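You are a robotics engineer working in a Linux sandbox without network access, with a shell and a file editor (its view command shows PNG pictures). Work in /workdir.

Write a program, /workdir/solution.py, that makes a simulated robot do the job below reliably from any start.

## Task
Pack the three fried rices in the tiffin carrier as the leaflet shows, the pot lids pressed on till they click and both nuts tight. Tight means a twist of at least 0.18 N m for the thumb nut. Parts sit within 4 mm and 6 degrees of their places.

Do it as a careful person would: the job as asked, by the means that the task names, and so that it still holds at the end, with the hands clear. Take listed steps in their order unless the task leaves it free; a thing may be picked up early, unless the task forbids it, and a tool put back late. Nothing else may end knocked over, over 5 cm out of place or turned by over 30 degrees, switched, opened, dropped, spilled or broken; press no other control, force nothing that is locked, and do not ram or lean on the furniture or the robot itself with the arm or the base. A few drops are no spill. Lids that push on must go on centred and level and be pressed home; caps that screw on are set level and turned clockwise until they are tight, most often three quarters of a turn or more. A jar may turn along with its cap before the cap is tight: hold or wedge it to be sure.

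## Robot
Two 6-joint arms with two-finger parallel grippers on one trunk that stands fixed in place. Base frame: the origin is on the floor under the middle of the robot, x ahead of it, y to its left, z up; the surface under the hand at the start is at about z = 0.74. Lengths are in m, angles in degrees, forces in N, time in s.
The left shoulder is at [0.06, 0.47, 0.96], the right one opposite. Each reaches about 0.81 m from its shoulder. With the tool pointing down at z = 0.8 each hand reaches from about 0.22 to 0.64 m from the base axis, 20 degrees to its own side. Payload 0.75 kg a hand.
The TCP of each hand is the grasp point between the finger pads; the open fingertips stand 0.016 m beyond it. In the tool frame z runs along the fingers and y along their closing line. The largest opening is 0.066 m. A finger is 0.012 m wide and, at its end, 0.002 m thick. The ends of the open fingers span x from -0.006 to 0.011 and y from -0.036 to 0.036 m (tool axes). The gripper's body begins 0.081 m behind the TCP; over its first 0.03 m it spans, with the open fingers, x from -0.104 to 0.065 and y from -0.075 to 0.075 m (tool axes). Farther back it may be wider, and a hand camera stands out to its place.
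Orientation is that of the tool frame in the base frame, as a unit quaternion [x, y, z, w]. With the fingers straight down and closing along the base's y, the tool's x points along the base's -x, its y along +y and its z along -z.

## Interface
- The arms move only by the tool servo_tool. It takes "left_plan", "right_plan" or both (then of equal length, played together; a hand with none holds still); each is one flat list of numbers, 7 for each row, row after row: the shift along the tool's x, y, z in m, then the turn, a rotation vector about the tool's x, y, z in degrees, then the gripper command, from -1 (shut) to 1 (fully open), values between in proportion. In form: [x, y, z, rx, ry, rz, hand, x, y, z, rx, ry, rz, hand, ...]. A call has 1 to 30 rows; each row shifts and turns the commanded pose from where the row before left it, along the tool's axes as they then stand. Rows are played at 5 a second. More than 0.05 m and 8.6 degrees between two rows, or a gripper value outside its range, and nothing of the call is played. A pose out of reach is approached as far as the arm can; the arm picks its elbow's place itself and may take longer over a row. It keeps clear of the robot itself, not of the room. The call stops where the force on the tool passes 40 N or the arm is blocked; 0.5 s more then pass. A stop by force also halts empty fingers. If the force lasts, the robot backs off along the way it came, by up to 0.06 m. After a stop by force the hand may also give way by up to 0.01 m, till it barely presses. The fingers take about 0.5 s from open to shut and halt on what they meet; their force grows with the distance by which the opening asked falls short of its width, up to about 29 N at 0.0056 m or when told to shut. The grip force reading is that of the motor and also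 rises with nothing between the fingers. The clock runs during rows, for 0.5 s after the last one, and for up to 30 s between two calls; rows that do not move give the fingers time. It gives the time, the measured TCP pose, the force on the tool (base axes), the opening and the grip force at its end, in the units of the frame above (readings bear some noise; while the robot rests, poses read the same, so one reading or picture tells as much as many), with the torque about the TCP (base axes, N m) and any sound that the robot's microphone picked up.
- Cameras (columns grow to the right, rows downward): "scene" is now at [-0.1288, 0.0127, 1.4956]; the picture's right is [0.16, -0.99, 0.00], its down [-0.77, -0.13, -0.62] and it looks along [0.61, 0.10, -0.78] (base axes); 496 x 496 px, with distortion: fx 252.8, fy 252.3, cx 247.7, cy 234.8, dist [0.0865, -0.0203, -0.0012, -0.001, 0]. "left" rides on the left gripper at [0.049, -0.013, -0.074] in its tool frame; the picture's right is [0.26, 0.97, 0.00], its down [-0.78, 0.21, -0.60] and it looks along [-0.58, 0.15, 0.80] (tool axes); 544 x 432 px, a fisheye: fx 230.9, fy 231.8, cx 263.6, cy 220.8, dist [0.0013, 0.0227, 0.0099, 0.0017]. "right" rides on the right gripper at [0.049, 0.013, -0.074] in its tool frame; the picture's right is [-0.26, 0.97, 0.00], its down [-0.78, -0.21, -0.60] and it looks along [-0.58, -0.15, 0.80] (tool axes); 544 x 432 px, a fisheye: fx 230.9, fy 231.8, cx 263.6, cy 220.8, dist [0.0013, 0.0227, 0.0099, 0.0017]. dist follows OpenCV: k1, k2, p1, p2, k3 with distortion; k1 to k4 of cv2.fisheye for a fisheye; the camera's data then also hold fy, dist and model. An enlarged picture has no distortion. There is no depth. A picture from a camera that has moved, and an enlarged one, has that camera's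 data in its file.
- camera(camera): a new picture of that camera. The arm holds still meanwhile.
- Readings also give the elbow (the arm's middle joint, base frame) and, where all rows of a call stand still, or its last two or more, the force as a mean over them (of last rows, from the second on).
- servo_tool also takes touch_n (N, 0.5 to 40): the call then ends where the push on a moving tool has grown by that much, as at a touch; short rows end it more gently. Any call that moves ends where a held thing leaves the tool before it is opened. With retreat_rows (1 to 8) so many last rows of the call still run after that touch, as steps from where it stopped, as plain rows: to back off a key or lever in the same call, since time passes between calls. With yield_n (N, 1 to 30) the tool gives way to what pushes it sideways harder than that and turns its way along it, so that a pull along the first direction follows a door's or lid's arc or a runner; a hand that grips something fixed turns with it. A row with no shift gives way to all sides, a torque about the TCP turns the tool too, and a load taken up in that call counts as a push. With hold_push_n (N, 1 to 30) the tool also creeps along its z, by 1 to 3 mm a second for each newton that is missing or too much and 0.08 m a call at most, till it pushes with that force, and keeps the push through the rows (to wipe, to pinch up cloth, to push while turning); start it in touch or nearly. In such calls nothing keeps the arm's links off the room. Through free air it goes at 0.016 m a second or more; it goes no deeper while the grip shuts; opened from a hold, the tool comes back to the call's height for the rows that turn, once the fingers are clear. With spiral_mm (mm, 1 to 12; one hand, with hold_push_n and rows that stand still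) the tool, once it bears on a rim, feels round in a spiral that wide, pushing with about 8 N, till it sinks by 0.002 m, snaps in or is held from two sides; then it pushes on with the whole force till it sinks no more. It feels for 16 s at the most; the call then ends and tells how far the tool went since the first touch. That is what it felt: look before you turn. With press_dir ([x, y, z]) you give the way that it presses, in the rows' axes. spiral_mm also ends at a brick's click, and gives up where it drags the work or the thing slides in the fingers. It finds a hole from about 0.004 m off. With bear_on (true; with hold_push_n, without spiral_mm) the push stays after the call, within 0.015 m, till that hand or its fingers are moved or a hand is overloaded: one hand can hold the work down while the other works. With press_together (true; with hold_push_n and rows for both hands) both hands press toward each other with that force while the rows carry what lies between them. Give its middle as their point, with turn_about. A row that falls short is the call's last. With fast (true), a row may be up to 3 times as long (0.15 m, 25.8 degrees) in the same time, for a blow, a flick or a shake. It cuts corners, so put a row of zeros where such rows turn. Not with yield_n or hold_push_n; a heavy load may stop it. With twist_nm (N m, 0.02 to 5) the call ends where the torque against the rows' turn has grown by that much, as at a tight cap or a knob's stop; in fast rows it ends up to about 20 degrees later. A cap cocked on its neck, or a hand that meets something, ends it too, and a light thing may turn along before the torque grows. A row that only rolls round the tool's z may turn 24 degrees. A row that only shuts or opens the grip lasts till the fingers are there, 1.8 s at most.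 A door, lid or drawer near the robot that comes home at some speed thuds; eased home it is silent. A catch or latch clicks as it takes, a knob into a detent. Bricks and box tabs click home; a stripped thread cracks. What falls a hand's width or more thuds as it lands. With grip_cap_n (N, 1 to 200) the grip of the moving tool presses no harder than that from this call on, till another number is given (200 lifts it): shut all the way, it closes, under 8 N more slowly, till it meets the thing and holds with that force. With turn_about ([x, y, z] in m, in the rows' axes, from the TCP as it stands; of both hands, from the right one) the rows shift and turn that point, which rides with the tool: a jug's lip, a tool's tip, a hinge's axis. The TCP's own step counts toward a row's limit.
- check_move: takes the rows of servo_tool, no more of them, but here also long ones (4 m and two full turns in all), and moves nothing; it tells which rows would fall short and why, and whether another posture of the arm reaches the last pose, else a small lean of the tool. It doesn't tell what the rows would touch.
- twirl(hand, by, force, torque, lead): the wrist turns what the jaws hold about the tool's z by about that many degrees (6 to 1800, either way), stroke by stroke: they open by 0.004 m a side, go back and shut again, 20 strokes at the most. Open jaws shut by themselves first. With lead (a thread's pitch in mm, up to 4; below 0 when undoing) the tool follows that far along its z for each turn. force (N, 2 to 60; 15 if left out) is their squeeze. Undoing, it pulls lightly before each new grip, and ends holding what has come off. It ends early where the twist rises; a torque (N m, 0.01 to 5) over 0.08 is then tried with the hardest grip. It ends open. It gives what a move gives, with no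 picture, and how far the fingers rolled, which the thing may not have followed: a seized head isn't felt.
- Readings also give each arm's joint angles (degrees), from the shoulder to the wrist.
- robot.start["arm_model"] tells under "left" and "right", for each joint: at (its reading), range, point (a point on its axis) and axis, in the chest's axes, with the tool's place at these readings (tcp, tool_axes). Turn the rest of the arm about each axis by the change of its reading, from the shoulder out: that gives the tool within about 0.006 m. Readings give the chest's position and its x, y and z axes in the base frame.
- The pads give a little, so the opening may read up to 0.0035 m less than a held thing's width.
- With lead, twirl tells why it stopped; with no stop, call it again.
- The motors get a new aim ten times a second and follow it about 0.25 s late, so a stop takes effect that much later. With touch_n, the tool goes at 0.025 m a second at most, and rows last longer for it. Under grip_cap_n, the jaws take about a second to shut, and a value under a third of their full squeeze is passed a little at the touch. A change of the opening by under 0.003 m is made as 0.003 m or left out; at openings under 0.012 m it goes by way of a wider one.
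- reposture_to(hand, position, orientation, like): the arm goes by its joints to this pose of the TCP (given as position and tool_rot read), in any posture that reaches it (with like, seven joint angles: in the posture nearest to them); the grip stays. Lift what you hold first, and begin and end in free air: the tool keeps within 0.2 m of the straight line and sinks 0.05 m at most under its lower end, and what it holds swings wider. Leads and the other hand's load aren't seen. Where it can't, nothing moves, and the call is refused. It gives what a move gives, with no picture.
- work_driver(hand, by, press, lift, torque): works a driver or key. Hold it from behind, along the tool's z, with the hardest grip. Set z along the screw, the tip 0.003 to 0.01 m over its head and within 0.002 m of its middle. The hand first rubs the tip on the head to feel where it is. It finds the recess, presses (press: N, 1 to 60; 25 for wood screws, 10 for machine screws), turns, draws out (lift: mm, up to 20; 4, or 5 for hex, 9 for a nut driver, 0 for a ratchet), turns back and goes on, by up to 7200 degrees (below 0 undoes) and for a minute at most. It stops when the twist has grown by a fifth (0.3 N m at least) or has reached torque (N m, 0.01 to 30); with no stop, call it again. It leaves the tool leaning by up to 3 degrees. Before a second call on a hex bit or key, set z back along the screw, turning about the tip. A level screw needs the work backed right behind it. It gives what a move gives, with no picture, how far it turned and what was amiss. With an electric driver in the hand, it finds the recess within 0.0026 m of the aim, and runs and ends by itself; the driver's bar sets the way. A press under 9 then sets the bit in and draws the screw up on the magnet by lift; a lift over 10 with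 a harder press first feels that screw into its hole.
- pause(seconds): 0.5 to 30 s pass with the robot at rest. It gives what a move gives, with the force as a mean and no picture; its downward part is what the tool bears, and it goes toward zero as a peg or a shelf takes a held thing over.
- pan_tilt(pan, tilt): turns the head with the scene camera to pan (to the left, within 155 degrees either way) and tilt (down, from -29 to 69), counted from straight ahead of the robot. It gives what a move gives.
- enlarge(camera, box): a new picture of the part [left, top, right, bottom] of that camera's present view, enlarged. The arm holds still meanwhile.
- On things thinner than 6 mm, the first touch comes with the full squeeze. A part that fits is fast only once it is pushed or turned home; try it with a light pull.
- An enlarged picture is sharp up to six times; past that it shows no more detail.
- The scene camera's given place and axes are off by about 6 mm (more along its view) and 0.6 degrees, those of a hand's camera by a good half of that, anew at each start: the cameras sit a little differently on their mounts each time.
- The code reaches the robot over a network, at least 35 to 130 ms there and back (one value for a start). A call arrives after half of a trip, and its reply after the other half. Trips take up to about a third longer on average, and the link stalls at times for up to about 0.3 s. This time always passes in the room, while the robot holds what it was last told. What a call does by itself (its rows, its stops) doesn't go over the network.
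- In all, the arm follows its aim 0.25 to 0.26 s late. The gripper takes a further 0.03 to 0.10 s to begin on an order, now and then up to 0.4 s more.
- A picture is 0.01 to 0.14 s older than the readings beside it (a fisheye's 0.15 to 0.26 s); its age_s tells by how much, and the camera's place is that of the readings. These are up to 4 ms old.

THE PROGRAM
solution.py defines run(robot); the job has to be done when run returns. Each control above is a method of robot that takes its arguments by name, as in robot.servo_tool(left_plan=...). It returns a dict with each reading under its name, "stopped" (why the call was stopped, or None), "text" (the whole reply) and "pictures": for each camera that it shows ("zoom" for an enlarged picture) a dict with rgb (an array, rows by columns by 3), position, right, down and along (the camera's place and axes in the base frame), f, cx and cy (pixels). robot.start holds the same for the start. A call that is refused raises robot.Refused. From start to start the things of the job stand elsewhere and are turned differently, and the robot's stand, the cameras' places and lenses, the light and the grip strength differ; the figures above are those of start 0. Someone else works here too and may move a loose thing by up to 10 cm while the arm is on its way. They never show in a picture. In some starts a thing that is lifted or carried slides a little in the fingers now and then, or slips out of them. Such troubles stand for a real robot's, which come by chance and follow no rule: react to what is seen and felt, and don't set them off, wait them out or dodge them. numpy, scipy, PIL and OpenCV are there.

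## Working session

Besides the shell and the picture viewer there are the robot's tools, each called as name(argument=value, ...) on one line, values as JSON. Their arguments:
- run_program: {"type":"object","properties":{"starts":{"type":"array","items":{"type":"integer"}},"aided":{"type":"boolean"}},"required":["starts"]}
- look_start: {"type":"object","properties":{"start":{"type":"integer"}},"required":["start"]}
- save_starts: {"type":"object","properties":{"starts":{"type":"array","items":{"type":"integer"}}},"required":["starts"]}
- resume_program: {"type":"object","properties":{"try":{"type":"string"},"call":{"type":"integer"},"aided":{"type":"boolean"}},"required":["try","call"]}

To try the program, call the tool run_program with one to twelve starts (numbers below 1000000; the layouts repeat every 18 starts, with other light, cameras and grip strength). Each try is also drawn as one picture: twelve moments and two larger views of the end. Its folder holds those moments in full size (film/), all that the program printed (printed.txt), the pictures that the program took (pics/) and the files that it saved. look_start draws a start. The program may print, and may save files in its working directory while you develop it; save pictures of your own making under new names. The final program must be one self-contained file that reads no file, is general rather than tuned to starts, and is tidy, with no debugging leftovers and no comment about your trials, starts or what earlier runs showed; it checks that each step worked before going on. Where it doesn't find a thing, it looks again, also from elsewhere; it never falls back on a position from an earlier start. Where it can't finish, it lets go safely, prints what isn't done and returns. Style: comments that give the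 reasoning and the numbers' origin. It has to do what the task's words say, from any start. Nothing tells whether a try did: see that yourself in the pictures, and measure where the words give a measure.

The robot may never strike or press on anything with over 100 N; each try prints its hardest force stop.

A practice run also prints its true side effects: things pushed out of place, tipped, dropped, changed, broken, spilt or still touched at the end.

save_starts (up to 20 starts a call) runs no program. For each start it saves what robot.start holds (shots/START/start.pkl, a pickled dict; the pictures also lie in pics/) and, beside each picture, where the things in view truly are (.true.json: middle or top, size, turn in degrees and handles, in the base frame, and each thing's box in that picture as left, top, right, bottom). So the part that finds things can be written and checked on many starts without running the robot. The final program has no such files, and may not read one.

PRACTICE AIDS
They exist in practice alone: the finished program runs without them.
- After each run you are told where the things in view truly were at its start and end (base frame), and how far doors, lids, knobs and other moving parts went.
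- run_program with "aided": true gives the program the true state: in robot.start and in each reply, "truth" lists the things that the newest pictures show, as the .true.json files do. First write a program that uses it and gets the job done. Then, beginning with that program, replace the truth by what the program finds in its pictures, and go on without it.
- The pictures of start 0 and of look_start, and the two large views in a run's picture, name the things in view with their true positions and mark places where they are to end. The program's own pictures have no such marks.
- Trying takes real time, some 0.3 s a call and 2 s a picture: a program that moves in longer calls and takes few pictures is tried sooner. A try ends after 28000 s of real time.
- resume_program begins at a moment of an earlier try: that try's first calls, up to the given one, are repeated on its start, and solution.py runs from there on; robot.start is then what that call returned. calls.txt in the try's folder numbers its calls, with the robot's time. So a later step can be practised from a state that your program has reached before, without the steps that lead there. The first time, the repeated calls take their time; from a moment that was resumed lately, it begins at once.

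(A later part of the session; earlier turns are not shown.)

```bash
cd /workdir; cat src/60_cell.py src/65_survey.py
```

```text
# ---------------------------------------------------------------- seeing and finding the way
CLEAR = 0.02            # the room that the hand keeps on its way


def tool_at(point, azimuth, lean=0.0, bank=0.0):
    """The tool pose with the fingertips at point. They lean forward, toward azimuth, about
    their closing line, and are banked about the forward line."""
    R = rot_z(azimuth) @ rot_x(bank) @ rot_y(np.pi - lean)
    return pose(point - R @ TIPS, R)


class Room:
    """Tells how far a hand, or a thing, would be from a set of things."""

    def __init__(self, things):
        self.things = [(t.shape, inv(t.T)) for t in things]
        clouds = [t.cloud for t in things]
        self.cloud = np.vstack(clouds)
        self.low, self.high = (np.array([f(c, 0) for c in clouds]) for f in (np.min, np.max))

    def points_gap(self, points, far):
        gap = far
        for k in np.flatnonzero(((self.low < points.max(0) + far) & (self.high > points.min(0) - far)).all(1)):
            near = points[((points > self.low[k] - gap) & (points < self.high[k] + gap)).all(1)]
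            if len(near):
                gap = min(gap, self.things[k][0].distance(apply(self.things[k][1], near)).min())
        return gap

    def gap(self, shape, T, far=CLEAR):
        points = apply(T, shape.cloud)
        gap = self.points_gap(points, far)
        near = self.cloud[((self.cloud > points.min(0) - gap) & (self.cloud < points.max(0) + gap)).all(1)]
        return min(gap, shape.distance(apply(inv(T), near)).min()) if len(near) else gap

    def arm_gap(self, arm, T):
        """For all but the fingers. Less 4 mm, as it is less well known where these parts are."""
        elbow, wrist = arm.links(arm.ik(T))[1][2:4]
        forearm = self.points_gap(np.linspace(wrist, elbow, 8), CLEAR + 0.04) - 0.04
        return min(forearm, self.gap(BODY, T, CLEAR + 4 * MM) - 4 * MM)


class Cell:
    """The robot and what it knows of the table."""

    def __init__(self, robot):
        self.robot = robot
        self.arms = [Arm(robot, "left"), Arm(robot, "right")]
        self.things = []        # all that has been found, the board too
        self.carrier = []       # the frame, then the parts that are packed in it
        self.board = self.head = None       # head is the head camera's view, once it is set
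        # Walls are kept clear of, but not looked for. Till the board is found, all the room
        # up to the tips of the rods counts as one; then comes the robot's own trunk.
        unknown, trunk = Shape(), Shape()
        unknown.box((150, 900), (-700, 800), (700, 945))
        trunk.box((-200, 155), (-300, 300), (500, 840))
        self.walls = [Thing("wall", pose(), unknown), Thing("wall", pose(), trunk)]
        for arm in self.arms:
            self.find_mount(arm, View(robot.start["pictures"][arm.name]))

    @staticmethod
    def find_mount(arm, view):
        """Where the hand camera truly sits in the tool frame, from the fingers in its picture."""
        given = inv(arm.fk(arm.q)) @ view.T
        hand, found = Thing("hand", pose(), fingers(round(arm.width))), []
        for start in [np.zeros(3), *(np.eye(3) * 5 * MM), *(np.eye(3) * -5 * MM)]:
            view.T = given
            freedom = Freedom([view], view.T[:3, 3], spread(5, 0.35))
            fit = Fit([view], [hand], [freedom])
            fit.move_to(np.linalg.solve(freedom.root, np.r_[start, 0, 0, 0]))
            fit.search(800).refine()
            found.append((fit.score - 0.003 * fit.x @ fit.x, view.T))
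        arm.mount = max(found, key=lambda f: f[0])[1]

    def set_board(self, board):
        """With the board come the table and the leaflet that stands behind it."""
        around = Shape()
        around.box((-400, 600), (-700, 900), (-100, -9))
        around.box((190, 300), (-270, 270), (-9, 350))
        self.board, self.walls[0] = board, Thing("wall", board.T, around)

    def standing(self):
        return [t for t in self.things if all(t is not arm.held for arm in self.arms)]

    def loose(self, kind=None, colour=None):
        return [t for t in self.things if t not in self.carrier and t is not self.board
                and kind in (None, t.kind) and colour in (None, t.colour)]

    def room(self, *without, beside=None):
        """All that stands, but for some things, and the hand of the arm beside with its load."""
        things = [t for t in self.standing() + self.walls if t not in without]
        if beside:
            things += [Thing("hand", beside.T, shape) for shape in (BODY, fingers(round(beside.width)))]
            things += [beside.held] if beside.held else []
        return Room(things)

    def close_up(self, camera, view, centre, radius):
        """An enlarged picture of a ball in the view, or None where it lies too far out."""
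        uv = view.project(np.array([centre]))[0]
        half = max(view.f[0] * radius / norm(centre - view.T[:3, 3]), 32)
        if not view.shows(uv[None], 10)[0] or (view.model == "fisheye" and norm(uv - view.centre) + 1.4 * half > 240):
            return None
        box = np.clip(np.r_[uv - half, uv + half], 0, [view.width, view.height] * 2).round().astype(int)
        return View(self.robot.enlarge(camera=camera, box=box.tolist())["pictures"]["zoom"], view.T)

    def look(self, arm, *targets, close=(), loose=(3, 2), helper=None, afar=()):
        """Take a picture with the hand camera, and fit to it what the hand holds, the
        hand itself and the targets, which may have moved by loose (mm, degrees).

        close and afar list balls (centre, radius) for the hand's and the head's camera to enlarge.
        With a helper, that arm's camera looks too, and takes the close ones. Returns the fit."""
        arms, held = [arm, helper] if helper else [arm], [arm.held] if arm.held else []
        hands, wide, views, moving = [], [], [], []
        for a in arms:
            doubt = a.doubt()
            own = [View(self.robot.camera(camera=a.name)["pictures"][a.name], a.T @ a.mount)]
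            own += [v for v in (self.close_up(a.name, own[0], *ball) for ball in close if a is arms[-1]) if v]
            hands.append(Thing("hand", a.T, fingers(max(0, round(a.width)))))
            moving.append(Freedom(hands[-1:] + own + held * (a is arm), a.T[:3, 3], doubt))
            wide, views = wide + own[:1], views + own
        heads = [v for v in (self.close_up("scene", self.head, *ball) for ball in afar) if v]
        for view in heads:
            view.screens = [Thing("hand", arm.T, BODY)]
        views, everything = views + heads, self.standing() + held + hands
        groups = [[t] for t in self.loose() if t in self.standing()] + [self.carrier]
        sought = [g for g in groups if set(g) & set(targets)]

        def in_hand(scale):
            """The pads keep a thing centred and square to them, but it can swing about the closing line."""
            axes, swing = np.kron(np.eye(2), hands[0].T[:3, :3]), 1.5 if arm.held.kind in ("pot", "cap", "nut") else 3
            sizes = scale * spread((1.5, 0.5, 1.5), (1.5, swing, 2))
            return Freedom(held, apply(hands[0].T, TIPS), axes @ np.diag(sizes ** 2) @ axes.T)

        def on_board(group, shift, turn):
            rise, tilt = (0.5, 0.1) if group[0].level else (shift, 1.5 * turn)
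            if group[0].kind in CUTLERY and tilt_of(group[0].T) < rad(20):      # it stands in a hole, with some play
                shift, rise, tilt = shift / 3, shift / 4, turn / 2
            return Freedom(group, group[0].p, spread((shift, shift, rise), (tilt, tilt, turn)))

        def fit_held(grip, scale):
            arm.held.T = hands[0].T @ grip
            fit = Fit(views, held, [in_hand(scale)], everything).search(1000).refine()
            return fit, inv(hands[0].T) @ arm.held.T

        stages = [Fit([v], self.standing(), [m], everything).search().refine((3.0, 1.5)) for v, m in zip(wide, moving)]
        if held:
            # Starting from the pose in which it was taken keeps small errors from adding up.
            # Only where another pose fits clearly better has the thing slid in the fingers.
            usual, slid = fit_held(arm.anchor, 1), fit_held(arm.grip, 3)
            if slid[0].score > usual[0].score + 0.07:
                arm.anchor = slid[1]
                usual = fit_held(arm.anchor, 1)
            arm.held.T = hands[0].T @ usual[1]
            stages.append(usual[0])
        for group in sought:
            Fit(views, group, [on_board(group, *loose)], everything).search(1000).refine((3.0, 1.5))
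        # At last all of it together, so that the errors of the map do not bend the hand's pose.
        x, mapped = np.concatenate([s.x for s in stages]), {t: t.T for g in groups if g not in sought for t in g}
        for stage in stages[:len(arms)]:
            stage.move_to(0 * stage.x)
        if held:
            arm.held.T = hands[0].T @ arm.anchor
            stages[-1].freedoms[0].centre = apply(hands[0].T, TIPS)
        freedoms = [s.freedoms[0] for s in stages] + [on_board(g, *(loose if g in sought else (0.8, 0.5))) for g in groups]
        freedoms += [Freedom([v], v.T[:3, 3], spread(0.5, 0.04)) for v in heads]
        fit = Fit(views, self.standing() + held, freedoms, hands)
        fit.move_to(np.r_[x, np.zeros(len(fit.x) - len(x))])
        fit.refine((2.5,) * len(heads) + (1.5, 1.0, 0.7))
        for thing, T in mapped.items():
            thing.T = T
        if held:
            arm.grip = inv(hands[0].T) @ arm.held.T
        for a, hand, freedom in zip(arms, hands, moving):
            a.learn(hand.T, freedom.cov)
        return fit

    def sight(self, arm, thing, loose=(3, 2), least=0.35, **seeing):
        """Like look, but the thing has to show. If it does not, it is looked for farther round."""
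        before = {t: t.T for t in self.standing()}
        for doubt in (loose, (9, 6)):
            fit = self.look(arm, thing, loose=doubt, **seeing)
            if fit.share(self.carrier if thing in self.carrier else [thing]) >= least:
                return fit
            for t, T in before.items():
                t.T = T
        raise Trouble(f"the {thing} is not seen where it was", thing)

    @staticmethod
    def awkward(arm, T, rise, opening=0, room=None, slack=0):
        """The cost of working at tool pose T and up to rise over it. It is inf where the
        arm's range, or 2 mm of room, is missed by over slack (degrees, mm)."""
        poses = [raised(T, h) for h in np.linspace(0, rise, 2 + int(rise / 0.05))]
        cost = max(arm.strain(P, slack) for P in poses)
        if room and cost < np.inf:
            tips = min(room.gap(fingers(opening), P) for P in poses)
            rest = min(room.arm_gap(arm, P) for P in poses)
            cost += np.inf if min(tips, rest) < (2 - slack) * MM else 2 * (1 - min(2 * tips, rest) / CLEAR) ** 2
        return cost

    @staticmethod
    def arch(arm, start, goal, level, radius):
        """A way from start to goal: up to level, round the shoulder within radius, and down."""
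        def drawn_in(T, radius):
            wrist = T[:3, 3] - T[:3, 2] * HAND - arm.shoulder
            out = norm(wrist[:2]) - min(radius, np.sqrt(max(0.597 ** 2 - wrist[2] ** 2, 0)))
            return shifted(T, -max(out, 0) * unit(wrist * [1, 1, 0]))

        ups = [[drawn_in(P, 1) for P in [T] + blend(T, raised(T, level - T[2, 3]), 0.03)] for T in (start, goal)]
        A, B = (drawn_in(up[-1], radius) for up in ups)
        a, b = (T[:3, 3] - arm.shoulder for T in (A, B))
        a, b = (np.array([np.arctan2(v[1], v[0]), norm(v[:2])]) for v in (a, b))
        # Turning about the vertical keeps a load level. The joints tell which way round it goes.
        change, turn = arm.ik(B) - arm.ik(A), B[:3, :3] @ A[:3, :3].T
        spin = change[0] - change[5] + wrap(yaw_of(turn) - change[0] + change[5])
        rest = rotvec(rot_z(-spin) @ turn)
        n = int(max(norm((b - a) * [0.55, 1]) / 0.035, (abs(spin) + norm(rest)) / rad(7.5))) + 1
        across = []
        for s in np.arange(1, n + 1) / n:
            azimuth, out = a + s * (b - a)
            p = np.r_[(arm.shoulder + out * heading(azimuth))[:2], level]
            across.append(drawn_in(pose(p, rot_z(s * spin) @ rot(s * rest) @ A[:3, :3]), 1))
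        path = [start]
        for T in ups[0][1:] + [A] + across + ups[1][:0:-1] + [goal]:
            if np.abs(T - path[-1]).max() > 1e-5:
                path += blend(path[-1], T, 0.04, rad(8))
        return path[1:] or [goal]

    def other(self, arm):
        return self.arms[arm is self.arms[0]]

    def gaps(self, arm, opening):
        """A function that tells the room round this arm and its load at a tool pose."""
        room = self.room(beside=self.other(arm))
        shape = fingers(round(arm.width if arm.held else max(arm.width, opening)))

        def gap(T):
            load = room.gap(arm.held.shape, T @ arm.grip) if arm.held else CLEAR
            return min(load, room.gap(shape, T), room.arm_gap(arm, T))
        return gap

    def route(self, arm, goal, opening):
        """The lowest arch to goal that keeps clear of everything, or None. Where the
        way straight up is barred, it begins or ends with a short step aside."""
        gap = self.gaps(arm, opening)
        ends = [(T, gap(T)) for T in (arm.T, goal)]

        def clear(T):   # near its ends, the way need only be as clear as they are
            return gap(T) >= min(CLEAR, *(g + 0.15 * norm(T[:2, 3] - E[:2, 3]) for E, g in ends)) - 3 * MM

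        def passable(path):
            qs = np.array([arm.ik(T) for T in path])
            within = (qs[1:] > RANGE[0] - rad(6)).all() and (qs[1:] < RANGE[1] + rad(6)).all()
            return within and np.abs(np.diff(qs, axis=0)).max() < rad(35) and all(clear(T) for T in path[1::2] + path[::2])

        def by_way_of(A, B):
            first, last = (blend(*pair, 0.015) if pair[0] is not pair[1] else [] for pair in ((arm.T, A), (B, goal)))
            rises = np.arange(-int(abs(A[2, 3] - B[2, 3]) / 0.03), 10) * 0.03
            for rise, radius in sorted(product(rises, (0.6, 0.5, 0.4, 0.3)), key=lambda c: abs(c[0]) + (c[0] < 0) - 0.5 * c[1]):
                path = first + self.arch(arm, A, B, max(A[2, 3], B[2, 3]) + rise, radius) + last
                if passable([arm.T] + path):
                    return path
            return None

        def doors(T):
            steps = np.random.default_rng(0).normal([0, 0, 0.02, 0, 0, 0], [0.04, 0.04, 0.02, 0, 0, rad(12)], (60, 6))
            found = [D for D in (twisted(T, step) for step in steps) if passable([T] + blend(T, D, 0.012))]
            return [T] + sorted(found, key=lambda D: 2 * MM * min(arm.strain(raised(D, 0.04)), 5) - gap(D) - gap(raised(D, 0.05)))[:3]

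        path = by_way_of(arm.T, goal)
        for pair in () if path else list(product(doors(arm.T), doors(goal)))[:0:-1]:
            path = path or by_way_of(*pair)
        return path

    def travel(self, arm, goal, opening=None):
        """Go to goal. The other arm makes way first, unless it is at work."""
        if not self.other(arm).held and norm(goal[:2, 3] - arm.shoulder[:2]) > 0.25:
            self.park(self.other(arm))
        opening = arm.opening if opening is None else opening
        path = self.route(arm, goal, opening)
        if not path:
            raise Trouble(f"no clear way for the {arm.name} arm")
        arm.opening = opening
        arm.follow(path)

    def park(self, arm):
        """Beside the robot, where the hand is out of the other's way and of the head's view."""
        place = tool_at(np.array([0.25, 1.17 * arm.shoulder[1], 1.04]), 0.0)
        if norm(arm.T[:3, 3] - place[:3, 3]) > 0.04:
            self.travel(arm, place)
# ---------------------------------------------------------------- the map
TIERS = {"red": 4, "yellow": 50, "green": 96}      # from the bottom up, as in the leaflet, with their heights in mm
# The big things come first, since they hide the small ones.
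PARTS = ([("frame", None)] + [("tier", c) for c in TIERS] + [("lid", None), ("handle", None)] + [("stick", None)] * 2
         + [("paddle", None)] + [("pot", c) for c in TIERS] + [("cap", None)] * 3 + [("nut", None)] * 2)
RACK = {"stick": [(135, -255), (135, -305)], "paddle": [(133, -355)]}      # its holes, in the board's axes


class Survey(Cell):
    def __init__(self, robot):
        super().__init__(robot)
        self.missing = [Thing(kind, pose(), colour=colour) for kind, colour in PARTS]
        self.fresh = False      # whether the map was surveyed during the present step
        self.bound = None       # a thing on its way into the carrier, its seat, and how high over it it may hang

    @property
    def frame(self):
        return self.carrier[0]

    def panorama(self, low, high):
        """The head camera's view of the box from low to high, blended from enlarged pictures."""
        head, f = self.head, 1250.0     # about their own focal length: a pixel is 0.8 mm on the board
        uv = head.project(np.array(list(product(*zip(low, high))))).clip(2, head.width - 3)
        first, last = uv.min(0), np.maximum(uv.max(0) - 100, 0)
        corners = product(*(np.linspace(a, b, 2 + int((b - a) / 88)).astype(int).tolist() for a, b in zip(first, last)))
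        tiles = [View(self.robot.enlarge(camera="scene", box=[u, v, u + 100, v + 100])["pictures"]["zoom"]) for u, v in corners]
        origin = np.min([-t.centre / t.f for t in tiles], 0) * f
        size = np.max([([t.width, t.height] - t.centre) / t.f for t in tiles], 0) * f - origin
        total = 0
        for t in tiles:     # each has its own exposure, so they fade into each other
            weight = np.outer(*(np.bartlett(n + 2)[1:-1] for n in (t.height, t.width)))[..., None]
            layers = np.dstack([t.rgb * weight, weight]).astype(np.float32)
            total = total + cv2.warpAffine(layers, np.c_[np.diag(f / t.f), -origin - t.centre * f / t.f], tuple(size.astype(int)))
        cx, cy = PIXEL_ORIGIN - origin
        axes = dict(zip(("right", "down", "along", "position"), head.T[:3].T))
        return View(dict(rgb=total[..., :3] / np.maximum(total[..., 3:], 1e-9), f=f, cx=cx, cy=cy, **axes))

    def survey(self, unseen=None):
        """Bring the map up to date from the head camera. What that does not show, the hands look for."""
        for arm in self.arms:
            self.park(arm)
        first = self.board is None
        if first:
            self.robot.pan_tilt(pan=0, tilt=50)
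            self.head = View(self.robot.camera(camera="scene")["pictures"]["scene"])
        view = self.panorama([0.16, -0.48, 0.74], [0.74, 0.62, 0.88])      # all that the arms can reach
        if first:
            board = find_board(view)
            if board is None:
                raise Trouble("the board is not seen")
            self.set_board(board)
            self.things.append(board)
        finder = Finder(view, self.board.T)
        self.check_map(finder, unseen)
        self.seek(finder)
        if not self.carrier:
            raise Trouble("the frame is not seen")
        if first:
            freedoms = [Freedom([t], t.p, spread((1, 1, 0), (0, 0, 1))) for t in self.things]
            Fit([view], self.things, freedoms + [Freedom([view], view.T[:3, 3], spread(3, 0.2))]).refine()
            self.head.T = view.T
            self.set_board(self.board)
        for arm in self.arms:
            self.calibrate(arm)
        self.seek_by_hand()
        self.fresh = True

    def others(self, thing):
        return [t for t in self.things + self.walls[:1] if t is not thing]

    def lose(self, thing):
        self.things.remove(thing)
        self.missing.append(thing)
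        self.missing.sort(key=lambda t: PARTS.index((t.kind, t.colour)))

    def check_map(self, finder, unseen):
        """Things that are gone from their places count as missing. Those that the head
        cannot see are left in the map, unless a hand has looked for them in vain."""
        if self.carrier:
            freedom = Freedom(self.carrier, self.frame.p, spread((10, 10, 0), (0, 0, 7)))
            if Fit([finder.view], self.carrier, [freedom], self.things).search(3000).refine().score < SURE:
                if len(self.carrier) > 1:
                    raise Trouble("the carrier is not seen")
                self.lose(self.carrier.pop())
        for thing in [t for t in self.loose() if t in self.standing()]:
            before, shown = thing.T, in_sight(finder.view.T[:3, 3], thing.cloud + 3 * MM * UP, self.others(thing)).mean()
            if thing is unseen or finder.settle(thing, self.others(thing), 2, 2) < 0.85 * SURE and shown > 0.6:
                self.lose(thing)
            thing.T = before

    def rests_in_holes(self, thing):
        """Where a thing can be apart from the board: in the rack, or at or over its seat."""
        near = np.array(list(product(np.arange(-6, 7, 3), repeat=2))) * MM
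        for hole in RACK.get(thing.kind, ()):
            yield np.eye(3), 0, np.array([hole]) * MM
        if self.bound and self.bound[0] is thing:
            seat = inv(self.board.T) @ self.frame.T @ self.bound[1]
            tilts = [rot(rad(7) * heading(a)) for a in rad([0, 90, 180, 270])]
            for R, rise in product([np.eye(3)] + tilts, np.arange(0, self.bound[2], 4 * MM)):
                yield R @ seat[:3, :3], seat[2, 3] + rise, seat[:2, 3] + near
            if thing.kind in ("pot", "cap", "nut"):     # it may have dropped on what is packed already
                top = self.carrier[-1 if thing.kind == "pot" else -2]
                places = apply(inv(self.board.T), top.p)[:2] + np.array(list(product(np.arange(-50, 51, 3), repeat=2))) * MM
                yield np.eye(3), top.p[2] - BOARD_TOP + (26 if top.kind == "tier" else 10) * MM, places

    def seek(self, finder):
        for thing in list(self.missing):
            others = self.others(thing)
            for rests in (self.rests_in_holes(thing), finder.rests(thing, others)):
                if finder.find(thing, others, rests) > SURE:
                    self.missing.remove(thing)
                    self.things.append(thing)
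                    self.carrier += [thing] * (thing.kind == "frame")
                    break

    def calibrate(self, arm):
        """Two looks at the board from well above all that stands on it teach an arm where it truly is."""
        side, middle = np.sign(arm.shoulder[1]), self.board.p
        views = [([middle[0] - 0.03, middle[1] + side * 0.3, 0.985], 20, 0), ([middle[0] - 0.05, side * 0.17, 0.985], 45, 20)]
        for point, azimuth, lean in views if not arm.calibrated else ():
            self.travel(arm, tool_at(np.array(point), -side * rad(azimuth), rad(lean)))
            if self.look(arm).score < SURE:
                arm.forget(1)
                raise Trouble(f"the {arm.name} hand's camera does not show the board as expected")
        arm.calibrated = True

    def seek_by_hand(self):
        """Look from close by at the places that the head cannot see, and then at the others."""
        spots = apply(self.board.T, [[x, y, 0.008] for x, y in product(*(np.arange(-h, h, 0.015) for h in BOARD_HALF + 0.04))])
        spots = spots[in_sight(np.array([*self.board.p[:2], 20]), spots, self.things + self.walls)]
        worth = np.where(in_sight(self.head.T[:3, 3], spots, self.things), 0.02, 1)
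        for _ in range(8 if self.missing else 0):
            options, room = [], self.room()
            for arm, x, y, z, azimuth in product(self.arms, np.arange(0.3, 0.7, 0.07), np.arange(-0.55, 0.66, 0.08),
                                                 (0.87, 0.97), rad(np.arange(-120, 121, 40))):
                T = tool_at(np.array([x, y, z]), azimuth)
                if arm.strain(T) < 1.5 and min(room.gap(fingers(66), T), room.arm_gap(arm, T)) > 0.8 * CLEAR:
                    camera = T @ arm.mount
                    local = apply(inv(camera), spots)
                    seen = (norm(local, axis=1) < 0.33) & (unit(local)[:, 2] > 0.65)
                    seen[seen] = in_sight(camera[:3, 3], spots[seen], self.things + [Thing("hand", T, fingers(66))])
                    options.append((worth[seen].sum(), arm, T, seen))
            _, arm, T, seen = max(options, key=lambda o: o[0])
            worth[seen] *= 0.2
            self.travel(arm, T, 66)
            view = self.look(arm).views[0]
            view.screens = [Thing("hand", arm.T, fingers(66))]
            self.seek(Finder(view, self.board.T))
            if not self.missing:
                return
```

```bash
cd /workdir; cat src/70_handling.py
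```

```text
# ---------------------------------------------------------------- taking and putting
# For each kind, in mm: its width between the fingers, how far they open to take it and the
# heights of the fingertips on it. Then how many turned poses of it are alike.
Hold = namedtuple("Hold", "width opening heights alike")
ROUND = 24
HOLDS = {"tier": Hold(3, 22, [31], 2), "pot": Hold(36, 52, [24], ROUND), "cap": Hold(41, 56, [2], ROUND),
         "lid": Hold(20.6, 40, [16], ROUND), "handle": Hold(16.5, 36, [29], 2), "nut": Hold(26, 42, [6], ROUND),
         "stick": Hold(6.5, 24, [115, 140, 162], ROUND), "paddle": Hold(4, 24, [95, 122], 2),
         "frame": Hold(4, 16, [4.5], 1)}
LEANS = (0, 10, -10, 20, -20, 28, -28, 35, -35, 45, -45, 55, -55)     # leaning, a hand reaches farther
Plan = namedtuple("Plan", "cost arm grasp")


def grasps(kind, leans=LEANS):
    """Tool poses in a thing's own frame, each with a cost."""
    hold = HOLDS[kind]
    for lean, height in product(rad(leans), hold.heights):
        z = UP * (height + 4.5 * abs(np.sin(lean))) * MM      # a leaning fingertip's corner hangs lower
        cost = 2 * lean ** 2 + (lean < 0) * 0.2
        if kind in ("tier", "frame"):
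            # A tier by its wall, about midway between the lugs; the frame by the front of its ring.
            sides, widest = ((0, np.pi), 30) if kind == "tier" else ((np.pi,), 60)
            for side, off, way in product(sides, rad(np.arange(-widest, widest + 1, 15)), BOTH):
                tool = tool_at(z + heading(side + off) * 58.5 * MM, side + off + way * np.pi / 2, lean)
                yield cost + 2 * off ** 2 * (kind == "tier"), tool
        else:
            for azimuth in np.arange(hold.alike) * 2 * np.pi / hold.alike + np.pi / 2:
                for along in (0, -18, 18, -33, 33) if kind == "handle" else (0,):
                    yield cost + (along / 28) ** 2, tool_at(z + [0, along * MM, 0], azimuth, lean)


def alike(thing, T):
    """The turned poses of a thing that come to the same as T."""
    count = HOLDS[thing.kind].alike
    return [T @ pose(R=rot_z(2 * np.pi * k / count)) for k in range(count)]


def hover(thing, start, grasp):
    """How far over a grasp the fingertips are well clear of the thing."""
    if thing.kind in CUTLERY:
        return 0.055            # enough to lift it out of the 45 mm high rack
    top = apply(start, thing.shape.cloud)[:, 2].max() if thing.kind != "frame" else start[2, 3] + 15 * MM
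    return top + 16 * MM - apply(start @ grasp, TIPS)[2]


class Handling(Survey):
    def plan(self, thing, start, goal, approach, choices=None, arms=None):
        """The best Plan to bring a thing from start to goal, coming down by approach, or None."""
        hold = HOLDS[thing.kind]
        floor = [t for t in self.things if t.kind == "board"] + self.walls[:1]
        near, low, known = self.room(thing, *floor), Room(floor), {}

        def cost_at(arm, T, rise, opening, careful=False):
            key = (arm.name, round(rise, 4), opening, careful, (T.round(5) + 0.0).tobytes())
            if key not in known:
                known[key] = self.awkward(arm, T, rise, opening, careful and near)
                if careful and (low.gap(fingers(opening), T) < -MM or low.arm_gap(arm, T) < 4 * MM):
                    known[key] = np.inf
            return known[key]

        options = []
        for (cost, grasp), arm in product(choices or grasps(thing.kind), arms or self.arms):
            pick = (arm, start @ grasp, hover(thing, start, grasp), hold.opening)
            cost += 12 * pick[1][2, 1] ** 2     # fingers that close aslant would shove the thing
            first = cost + cost_at(*pick) if cost < 5 else np.inf
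            for turned in alike(thing, goal) if first < np.inf else ():
                put = (arm, turned @ grasp, approach, round(hold.width) + 9)
                options.append((first + cost_at(*put), cost, pick, put, grasp))
        best = Plan(np.inf, None, None)
        for least, cost, pick, put, grasp in sorted(options, key=lambda o: o[0]):
            if least >= best.cost:
                break
            cost += cost_at(*pick, True)
            if cost < best.cost and cost + cost_at(*put, True) < best.cost:
                best = Plan(cost + cost_at(*put, True), pick[0], grasp)
        return best if best.arm else None

    def grab(self, arm, thing, grasp):
        """Shut the fingers on a thing, where it proves to be."""
        hold, over = HOLDS[thing.kind], hover(thing, thing.T, grasp)
        close = [(thing.middle, 0.035)] if thing.kind == "nut" else []
        self.travel(arm, raised(thing.T @ grasp, over), hold.opening)
        self.check_round(self.sight(arm, thing, close=close, loose=(4, 4)))
        arm.settle(raised(thing.T @ grasp, over - 8 * MM), 2 * MM)
        self.sight(arm, thing, close=close, loose=(1.5, 2))
        arm.settle(raised(thing.T @ grasp, over - 8 * MM), 1.5 * MM)
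        arm.settle(thing.T @ grasp, 1.2 * MM, step=0.01)
        arm.set_fingers(0)
        if not self.grips(arm, thing):
            raise Trouble(f"the {thing} is not between the fingers")

    @staticmethod
    def grips(arm, thing):
        width = HOLDS[thing.kind].width
        return abs(arm.width - width) < min(5, width - 1)

    def check_round(self, fit):
        """Someone else works here too. If a thing nearby is gone from its place, it may now be in the way."""
        for thing in () if self.fresh else self.loose():
            if fit.seen.get(thing, 0) > 50 and fit.support[thing] < 0.22:
                raise Trouble(f"the {thing} seems to have been moved")

    def take(self, arm, thing, grasp):
        self.grab(arm, thing, grasp)
        # As the fingers shut, they bring the place they pinch into their middle.
        grip = inv(arm.T) @ thing.T
        arm.held, arm.grip = thing, shifted(grip, [0, -apply(grip @ grasp, TIPS)[1], 0])
        arm.anchor = arm.grip
        arm.line(raised(arm.T, 0.055 if thing.kind in CUTLERY else 0.03), 0.01)
        self.look(arm)

    def best_turn(self, arm, goal, rise):
        """The cost of putting what the hand holds at goal, coming down by rise, and goal turned as
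        suits best. This is chosen only now, as the thing may have swung in the fingers."""
        room, opening = self.room(self.board, self.walls[0]), round(HOLDS[arm.held.kind].width) + 9
        costs = [(self.awkward(arm, T @ inv(arm.grip), rise, opening, room, slack=3), T) for T in alike(arm.held, goal)]
        return min(costs, key=lambda c: c[0])

    def carry(self, arm, goal, rise):
        """Bring what the hand holds to rise over goal. Returns goal with its best turn."""
        cost, goal = self.best_turn(arm, goal, rise)
        if cost == np.inf:
            raise Trouble(f"the {arm.held} is held so that it cannot be put in its place")
        self.travel(arm, raised(goal, rise) @ inv(arm.grip))
        return goal

    def let_go(self, arm):
        thing, arm.held = arm.held, None
        arm.set_fingers(max(HOLDS[thing.kind].width + 9, 15))
        arm.line(raised(arm.T, hover(thing, thing.T, inv(arm.grip))))

    def put_down(self, arm, goal):
        """Set what the hand holds on the board."""
        thing, goal = arm.held, self.carry(arm, goal, 0.025)
        self.look(arm)
        arm.settle(raised(goal, 0.012) @ inv(arm.grip), 2 * MM)
        arm.line(raised(goal, -0.004) @ inv(arm.grip), 0.005, free=False)
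        thing.T, thing.level = goal, True
        self.let_go(arm)
        self.sight(arm, thing)

    # ---- room on the board
    def clearance(self, clouds):
        """A function that tells, seen from above, how far points are from the outlines of some clouds of points."""
        cell, back = 2 * MM, inv(self.board.T)

        def cells(points):
            return np.rint((apply(back, points)[..., :2] + 0.5) / cell).astype(np.int32).clip(0, 499)

        free = np.ones((500, 500), np.uint8)
        for cloud in clouds:
            cv2.fillConvexPoly(free, cv2.convexHull(cells(cloud)), 0)
        distance = cv2.distanceTransform(free, cv2.DIST_L2, 5) * cell
        return lambda points: distance[tuple(np.moveaxis(cells(points), -1, 0)[::-1])]

    def spots(self, thing, price, keep_free):
        """Free places on the board for a thing, the best first, and no two of them alike."""
        rack = self.board.cloud[self.board.shape.cloud[:, 2] > 0]
        clearance = self.clearance([t.cloud for t in self.standing() if t not in (thing, self.board)] + [rack, *keep_free])
        places = np.array([[x, y, 0] for x in range(-150, 151, 10) for y in range(-390, 391, 10)]) * MM
        found = []
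        for yaw in [0] if HOLDS[thing.kind].alike == ROUND else rad(np.arange(0, 180, 30)):
            outline = np.vstack([thing.shape.cloud, [0, 0, 0]]) @ rot_z(yaw).T
            # Its inner four fifths must be on the board, with 8 mm to spare.
            on_board = apply(self.board.T, places[(np.abs(places) + 0.8 * outline.max(0) < [0.162, 0.402, 1]).all(1)])
            gaps = clearance(on_board[:, None] + outline).min(1)
            found += [(price(p) + 2 * (1 - min(gap / 0.035, 1)) ** 2, pose(p, rot_z(yaw)))
                      for p, gap in zip(on_board, gaps) if gap > 6 * MM]
        given = []
        for _, T in sorted(found, key=lambda f: f[0]):
            if all(norm(twist_to(T, U) * [1, 1, 1, 0, 0, 0.05]) > 0.025 for U in given):
                given.append(T)
                yield T

    def stretch(self, *points, arms=None):
        """A quick guess at the cost of working at all these points with one arm."""
        return min(sum(max(norm(p[:2] - arm.shoulder[:2]) / 0.1 - 5.3, 0) ** 2 for p in points) for arm in arms or self.arms)

    def find_spot(self, thing, then, arms=None, keep_free=()):
        """A Plan and a free spot to set a thing down flat, or None. From there one of
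        arms is to take it on; then gives the Plan for that."""
        def price(p):
            return self.stretch(thing.p, p) + (4 if arms else 1) * self.stretch(p, arms=arms) + norm(p - thing.p)

        found = []
        if self.plan(thing, thing.T, thing.T, 0):
            for _, spot in zip(range(20), self.spots(thing, price, keep_free)):
                first = self.plan(thing, thing.T, spot, 0.025)
                second = first and then(spot)
                if second:
                    found.append((first.cost + second.cost, first, spot))
                    if min(f[0] for f in found) < 1.5 * len(found):
                        break
        return min(found, key=lambda f: f[0])[1:] if found else None

    def set_aside(self, thing, plan, spot):
        self.take(plan.arm, thing, plan.grasp)
        self.put_down(plan.arm, spot)

    def put_back(self, arm):
        """Set what the hand holds on the nearest free spot where it can be taken again."""
        thing = arm.held
        for _, spot in zip(range(40), self.spots(thing, lambda p: self.stretch(p, arms=[arm]) + 3 * norm(p - thing.p), [])):
            if self.best_turn(arm, spot, 0.025)[0] < 4 and self.plan(thing, spot, spot, 0):
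                return self.put_down(arm, spot)
        raise Trouble(f"no room to set the {thing} down")
```

```bash
cd /workdir; sed -n 1,260p src/80_job.py
```

```text
# ---------------------------------------------------------------- the job
NUT_SEAT = 174.8                                   # on the handle's bar
NUT_OPEN, NUT_LIGHT = 34, 22.5                     # openings that clear a nut, and that hold it with about 15 N


def at(x, y, z):
    return pose(np.array([x, y, z]) * MM)


class Job(Handling):
    snaps = 0       # how many had been heard when the last pot went in

    # ---- bringing the frame within reach of both hands
    def in_the_way(self, goal):
        """What the frame would touch on its straight way to goal, and the ground that it covers."""
        swept = np.vstack([self.frame.cloud, apply(goal, self.frame.shape.cloud)])
        clearance = self.clearance([swept])
        return [t for t in self.loose() if clearance(t.cloud).min() < (9 if t.kind == "lid" else 13) * MM], swept

    def nut_strain(self, T):
        """How hard it is for each hand to stand upright over the rod on its side."""
        return sum(self.awkward(arm, tool_at(apply(T, [0, side * ROD * MM, 0.18]), -side * np.pi / 2), 0.03)
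                   for arm, side in zip(self.arms, (1, -1)))

    def bring_frame_near(self):
        nearest = self.board.p[0] - 0.1       # there the frame still stands wholly on the board
        goals = [at(x, y, BOARD_TOP / MM) for x in range(390, 445, 10) for y in range(-20, 45, 10) if x * MM > nearest]
        goals.sort(key=lambda T: self.nut_strain(T) + 8 * norm(T[:2, 3] - [0.39, 0])
                   + sum(1.5 if t.kind == "lid" else 0.5 for t in self.in_the_way(T)[0]))
        if any(norm(twist_to(self.frame.T, goal) * [1, 1, 0, 0, 0, 0.1]) < 8 * MM for goal in goals[:10]):
            return
        for goal in goals[:10]:
            moves = self.plan_clearing(goal)
            if moves is not None:
                for move in moves:
                    self.set_aside(*move)
                return self.drag(goal)
        raise Trouble("no room for the frame within reach")

    def plan_clearing(self, goal):
        """The moves that make way for the frame and leave everything where a hand can
        still get at it, or None. They are only thought through here."""
        things, swept = self.in_the_way(goal)
        swept = np.vstack([swept + 6 * MM * heading(a) for a in range(6)])
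        real, moves = {t: t.T for t in self.things}, []
        try:
            for thing in sorted(self.loose(), key=lambda t: ["handle", "lid", t.kind].index(t.kind)):
                later = partial(self.pick_later, goal, thing)
                if thing in things or norm(thing.p - goal[:3, 3]) < 0.25 and thing.kind not in CUTLERY and not later(thing.T):
                    found = self.find_spot(thing, later, keep_free=[swept])
                    if not found:
                        return None
                    moves.append((thing, *found))
                    thing.T = found[1]
            return moves
        finally:
            for thing, T in real.items():
                thing.T = T

    def pick_later(self, goal, thing, start):
        """The Plan to lift a thing from start when the full carrier will stand at goal."""
        real = self.things
        self.things = [t for t in real if t is not self.frame] + [Thing("frame", goal)]
        self.things += [Thing("tier", goal @ at(0, 0, z)) for z in TIERS.values()]
        plan, self.things = self.plan(thing, start, start, 0.03), real
        return plan

    def drag(self, goal):
        """Pinch the frame's ring and pull it over the board. The ring is taken where
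        the pull passes through the frame's middle of weight, so that it does not swing round."""
        frame = self.frame
        way, weight = unit(goal[:3, 3] - frame.p), np.array([0.015, 0, 0])
        own = Room([Thing("frame", pose())])
        choices = [(cost + 4 * (1 - way @ frame.T[:3, :3] @ unit((apply(G, TIPS) - weight) * [1, 1, 0])) * 4, G)
                   for cost, G in grasps("frame")
                   if min(own.gap(BODY, raised(G, h)) for h in (0, 0.03)) > 9 * MM and own.gap(fingers(16), raised(G, 0.012)) > 6 * MM]
        plan = self.plan(frame, frame.T, goal, 0.03, choices)
        if not plan:
            raise Trouble("the frame cannot be reached")
        arm = plan.arm
        self.grab(arm, frame, plan.grasp)
        for _ in range(8):
            rest = twist_to(frame.T, goal)
            if norm(rest[:2]) < 4 * MM and abs(rest[5]) < rad(4):
                break
            before, share = arm.T, min(1, 0.045 / norm(rest[:2]))
            target = twisted(arm.T, rest * [share, share, 0, 0, 0, 0.7], frame.p)
            target[2, 3] = (frame.T @ plan.grasp)[2, 3]
            arm.line(target, 0.006, free=False, force=2.5 * unit(rest[:3] * [1, 1, 0]))
            frame.T = shifted(frame.T, (apply(arm.T, TIPS) - apply(before, TIPS)) * [1, 1, 0])
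            self.sight(arm, frame, loose=(6, 5))
            if arm.width < 2:
                raise Trouble("the frame slipped out of the fingers")
        arm.set_fingers(HOLDS["frame"].opening)
        arm.line(raised(arm.T, 0.03))
        self.look(arm, frame)
        if self.nut_strain(frame.T) == np.inf:
            raise Trouble("the frame is not within reach")

    # ---- fitting a part
    def part(self, kind, colour=None, cost=lambda thing: 0):
        """The thing of this kind that a former try was busy with, else the one that suits best."""
        found = self.loose(kind, colour)
        if not found:
            raise Trouble(f"the {Thing(kind, None, colour=colour)} is not found")
        return self.bound[0] if self.bound and self.bound[0] in found else min(found, key=cost)

    def sits(self, thing, seat, rise=0):
        """Whether the map shows a thing at its seat, or up to rise (mm) over it: well within the 4 mm and 6 degrees allowed."""
        off = inv(self.frame.T @ seat) @ thing.T
        return norm(off[:3, 3] - UP * np.clip(off[2, 3], 0, rise * MM)) < 3.5 * MM and tilt_of(off) < rad(4)

    def fetch(self, thing, seat, approach, choices=None, arms=None):
        """Take a thing so that it can be brought to its seat (in the frame's axes), by way of
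        the board if no single grasp will do. Returns the arm that holds it."""
        def onward(start):
            return self.plan(thing, start, self.frame.T @ seat, approach, choices, arms)

        def within_reach(start):
            return self.plan(thing, start, start, 0, arms=arms)

        self.bound = (thing, seat, approach)
        for _ in range(3):
            # A small thing that lies askew is set down flat first, so that the fingers can take it squarely.
            askew = tilt_of(thing.T) > rad(6) and thing.kind in ("pot", "cap", "nut")
            plan = None if askew else onward(thing.T)
            if plan or thing.kind in CUTLERY:
                break
            found = self.find_spot(thing, onward, arms)
            if not found and (askew or not within_reach(thing.T)):
                found = self.find_spot(thing, within_reach)
            if not found:
                break
            self.set_aside(thing, *found)
        if not plan:
            raise Trouble(f"no way to bring the {thing} to its place")
        self.take(plan.arm, thing, plan.grasp)
        return plan.arm

    def bring(self, arm, seat, approach):
        """Carry what the hand holds over its seat. Returns the seat turned as suits the hand."""
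        return inv(self.frame.T) @ self.carry(arm, self.frame.T @ seat, approach)

    def insert(self, arm, seat, gates, points, **seeing):
        """Lower what the hand holds toward its seat, past gates: the heights (mm) over the seat
        at which its points could catch on something. Each pass is checked in a picture."""
        thing, tried = arm.held, []

        def tool(height, aside=np.zeros(3), turn=0):
            return shifted(self.frame.T @ seat @ pose(R=rot_z(turn)), UP * height * MM + aside) @ inv(arm.grip)

        def height():
            return (apply(inv(self.frame.T @ seat) @ thing.T, points) - points)[:, 2].max() / MM

        def feel(depth, size):
            """Bearing lightly on the rim, it is led round, and turned to and fro if it has two holes."""
            a = np.linspace(0, 1, 21)
            swing = rad(0.9) * size * np.sin(7 * np.pi * a) * (len(points) > 1)
            heights = np.interp(a, (0, 0.3), (min(height(), depth + 8), depth))
            return [tool(h, size * (0.4 + 1.8 * s) * MM * heading(4 * np.pi * s), turn) for h, s, turn in zip(heights, a, swing)] + [tool(depth)]

        for _ in range(24):
            if self.sight(arm, self.frame, loose=(2, 1.5), **seeing).support[thing] < 0.3:
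                raise Trouble(f"the {thing} is not seen in the hand")
            ahead = [g for g in gates if height() > g - min(3.5, g / 2)]
            if not ahead:
                return
            gate, held_points = max(ahead), apply(arm.grip, points)
            tries, resting, depth = tried.count(gate), height() < gate + 2.5, max(gate - 7, -2)
            if tries == 6:
                break
            if resting and tries % 2 == 0:
                arm.line(raised(arm.T, 9 * MM), 0.005)
                continue
            if not resting:
                far = arm.miss(tool(gate + 7), held_points) > 4 * MM
                arm.settle(tool(gate + 7), 0.9 * MM, held_points)
                if far:
                    continue
            tried.append(gate)
            if len(points) == 1:
                arm.line(tool(depth), 0.004, free=False)
            if height() > depth + 4:
                arm.follow(feel(depth, 1 + 0.15 * tries), free=False)
        raise Trouble(f"the {thing} does not go in")

    def lower(self, arm, seat, beyond):
        """Go the rest of the way, till the seat bears the thing. Returns False if it hangs
        on the way, which shows in how far the soft arm stays behind."""
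        goal = self.frame.T @ seat @ inv(arm.grip)
        for T in blend(arm.T, raised(goal, 0.01), 0.025) if arm.T[2, 3] > goal[2, 3] + 0.02 else ():
            if arm.line(T, 0.008, free=False) or arm.T[2, 3] > T[2, 3] + 8 * MM:
                return False
        arm.line(raised(goal, -beyond), 0.005, free=False)
        return arm.T[2, 3] < goal[2, 3] + 5 * MM

    def seat_it(self, arm, seat, gates, points=((0, 0, 0),), beyond=4 * MM, short=0, **seeing):
        """Put what the hand holds in its seat, or short (mm) of it, and let go."""
        for _ in range(3):
            self.insert(arm, seat, gates, np.array(points) * MM, **seeing)
            if self.lower(arm, raised(seat, short * MM), beyond):
                return self.let_go(arm)
            arm.line(raised(arm.T, 8 * MM), 0.005)
        raise Trouble(f"the {arm.held} hangs on its way down")

    def check_seated(self, arm, thing, seat, **seeing):
        """A part that was let go must show level at its seat. A tier that hangs on a rod gets up to 0.4."""
        thing.T, thing.level = self.frame.T @ seat, True
        fit = self.look(arm, thing, loose=(1.5, 2), **seeing)
        if fit.support[thing] < (0.5 if thing.kind == "tier" else SURE) or not self.sits(thing, seat):
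            raise Trouble(f"the {thing} is not seen in its place", thing)

    def packed(self, thing, seat):
        """From now on it counts as a piece of the carrier. Only a pot has some play there, in its well."""
        off = (inv(self.frame.T @ seat) @ thing.T)[:3, 3] * [1, 1, 0] * (thing.kind in ("pot", "cap"))
        thing.T = self.frame.T @ seat @ pose(off)
        self.carrier.append(thing)

    def pack(self, thing, z, gates, points=((0, 0, 0),), approach=None):
        seat, approach = at(0, 0, z), (approach or gates[0] + 14) * MM
        if not self.sits(thing, seat):
            arm = self.fetch(thing, seat, approach)
            seat = self.bring(arm, seat, approach)
            # From the hand, one of two holes is mostly hidden. The head sees both.
            afar = [(apply(self.frame.T, UP * 0.13), 0.14)] * (len(points) > 1)
            self.seat_it(arm, seat, gates, points, afar=afar)
            self.check_seated(arm, thing, seat, afar=afar)
        self.packed(thing, seat)

    def pack_tier(self, colour):
        # Its lugs, 40 mm up, have to pass the rods' tips and then their shoulders.
        z = TIERS[colour]
        self.pack(self.part("tier", colour), z, [188 - 40 - z, 171 - 40 - z], [(0, k * ROD, 40) for k in BOTH])

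    def pack_pot(self, colour):
        self.pack(self.part("pot", colour), TIERS[colour] + 6, [22], approach=50)
        self.snaps = sum(arm.snaps for arm in self.arms)

    def pack_lid(self):
        self.pack(self.part("lid"), 140.5, [5.5], approach=20)

    def pack_handle(self):
        self.pack(self.part("handle"), 171, [17], [(0, k * ROD, 0) for k in BOTH])

    def pack_cap(self):
        pot = self.carrier[-1]
        seat = inv(self.frame.T) @ pot.T @ at(0, 0, 28.2)
        cap = self.part("cap", cost=lambda t: norm(t.p[:2] - pot.p[:2]) + 0.1 * tilt_of(t.T))

        def clicked():
            return sum(arm.snaps for arm in self.arms) > self.snaps

        if self.sits(cap, seat, 2):
            _, arm, grasp = self.plan(cap, cap.T, cap.T, 0) or (0, None, None)
            if arm is None:
                raise Trouble("the pot lid cannot be reached")
            self.travel(arm, raised(cap.T @ grasp, 0.025), 0)
        else:
            arm = self.fetch(cap, seat, 24 * MM)
            seat = self.bring(arm, seat, 24 * MM)
```

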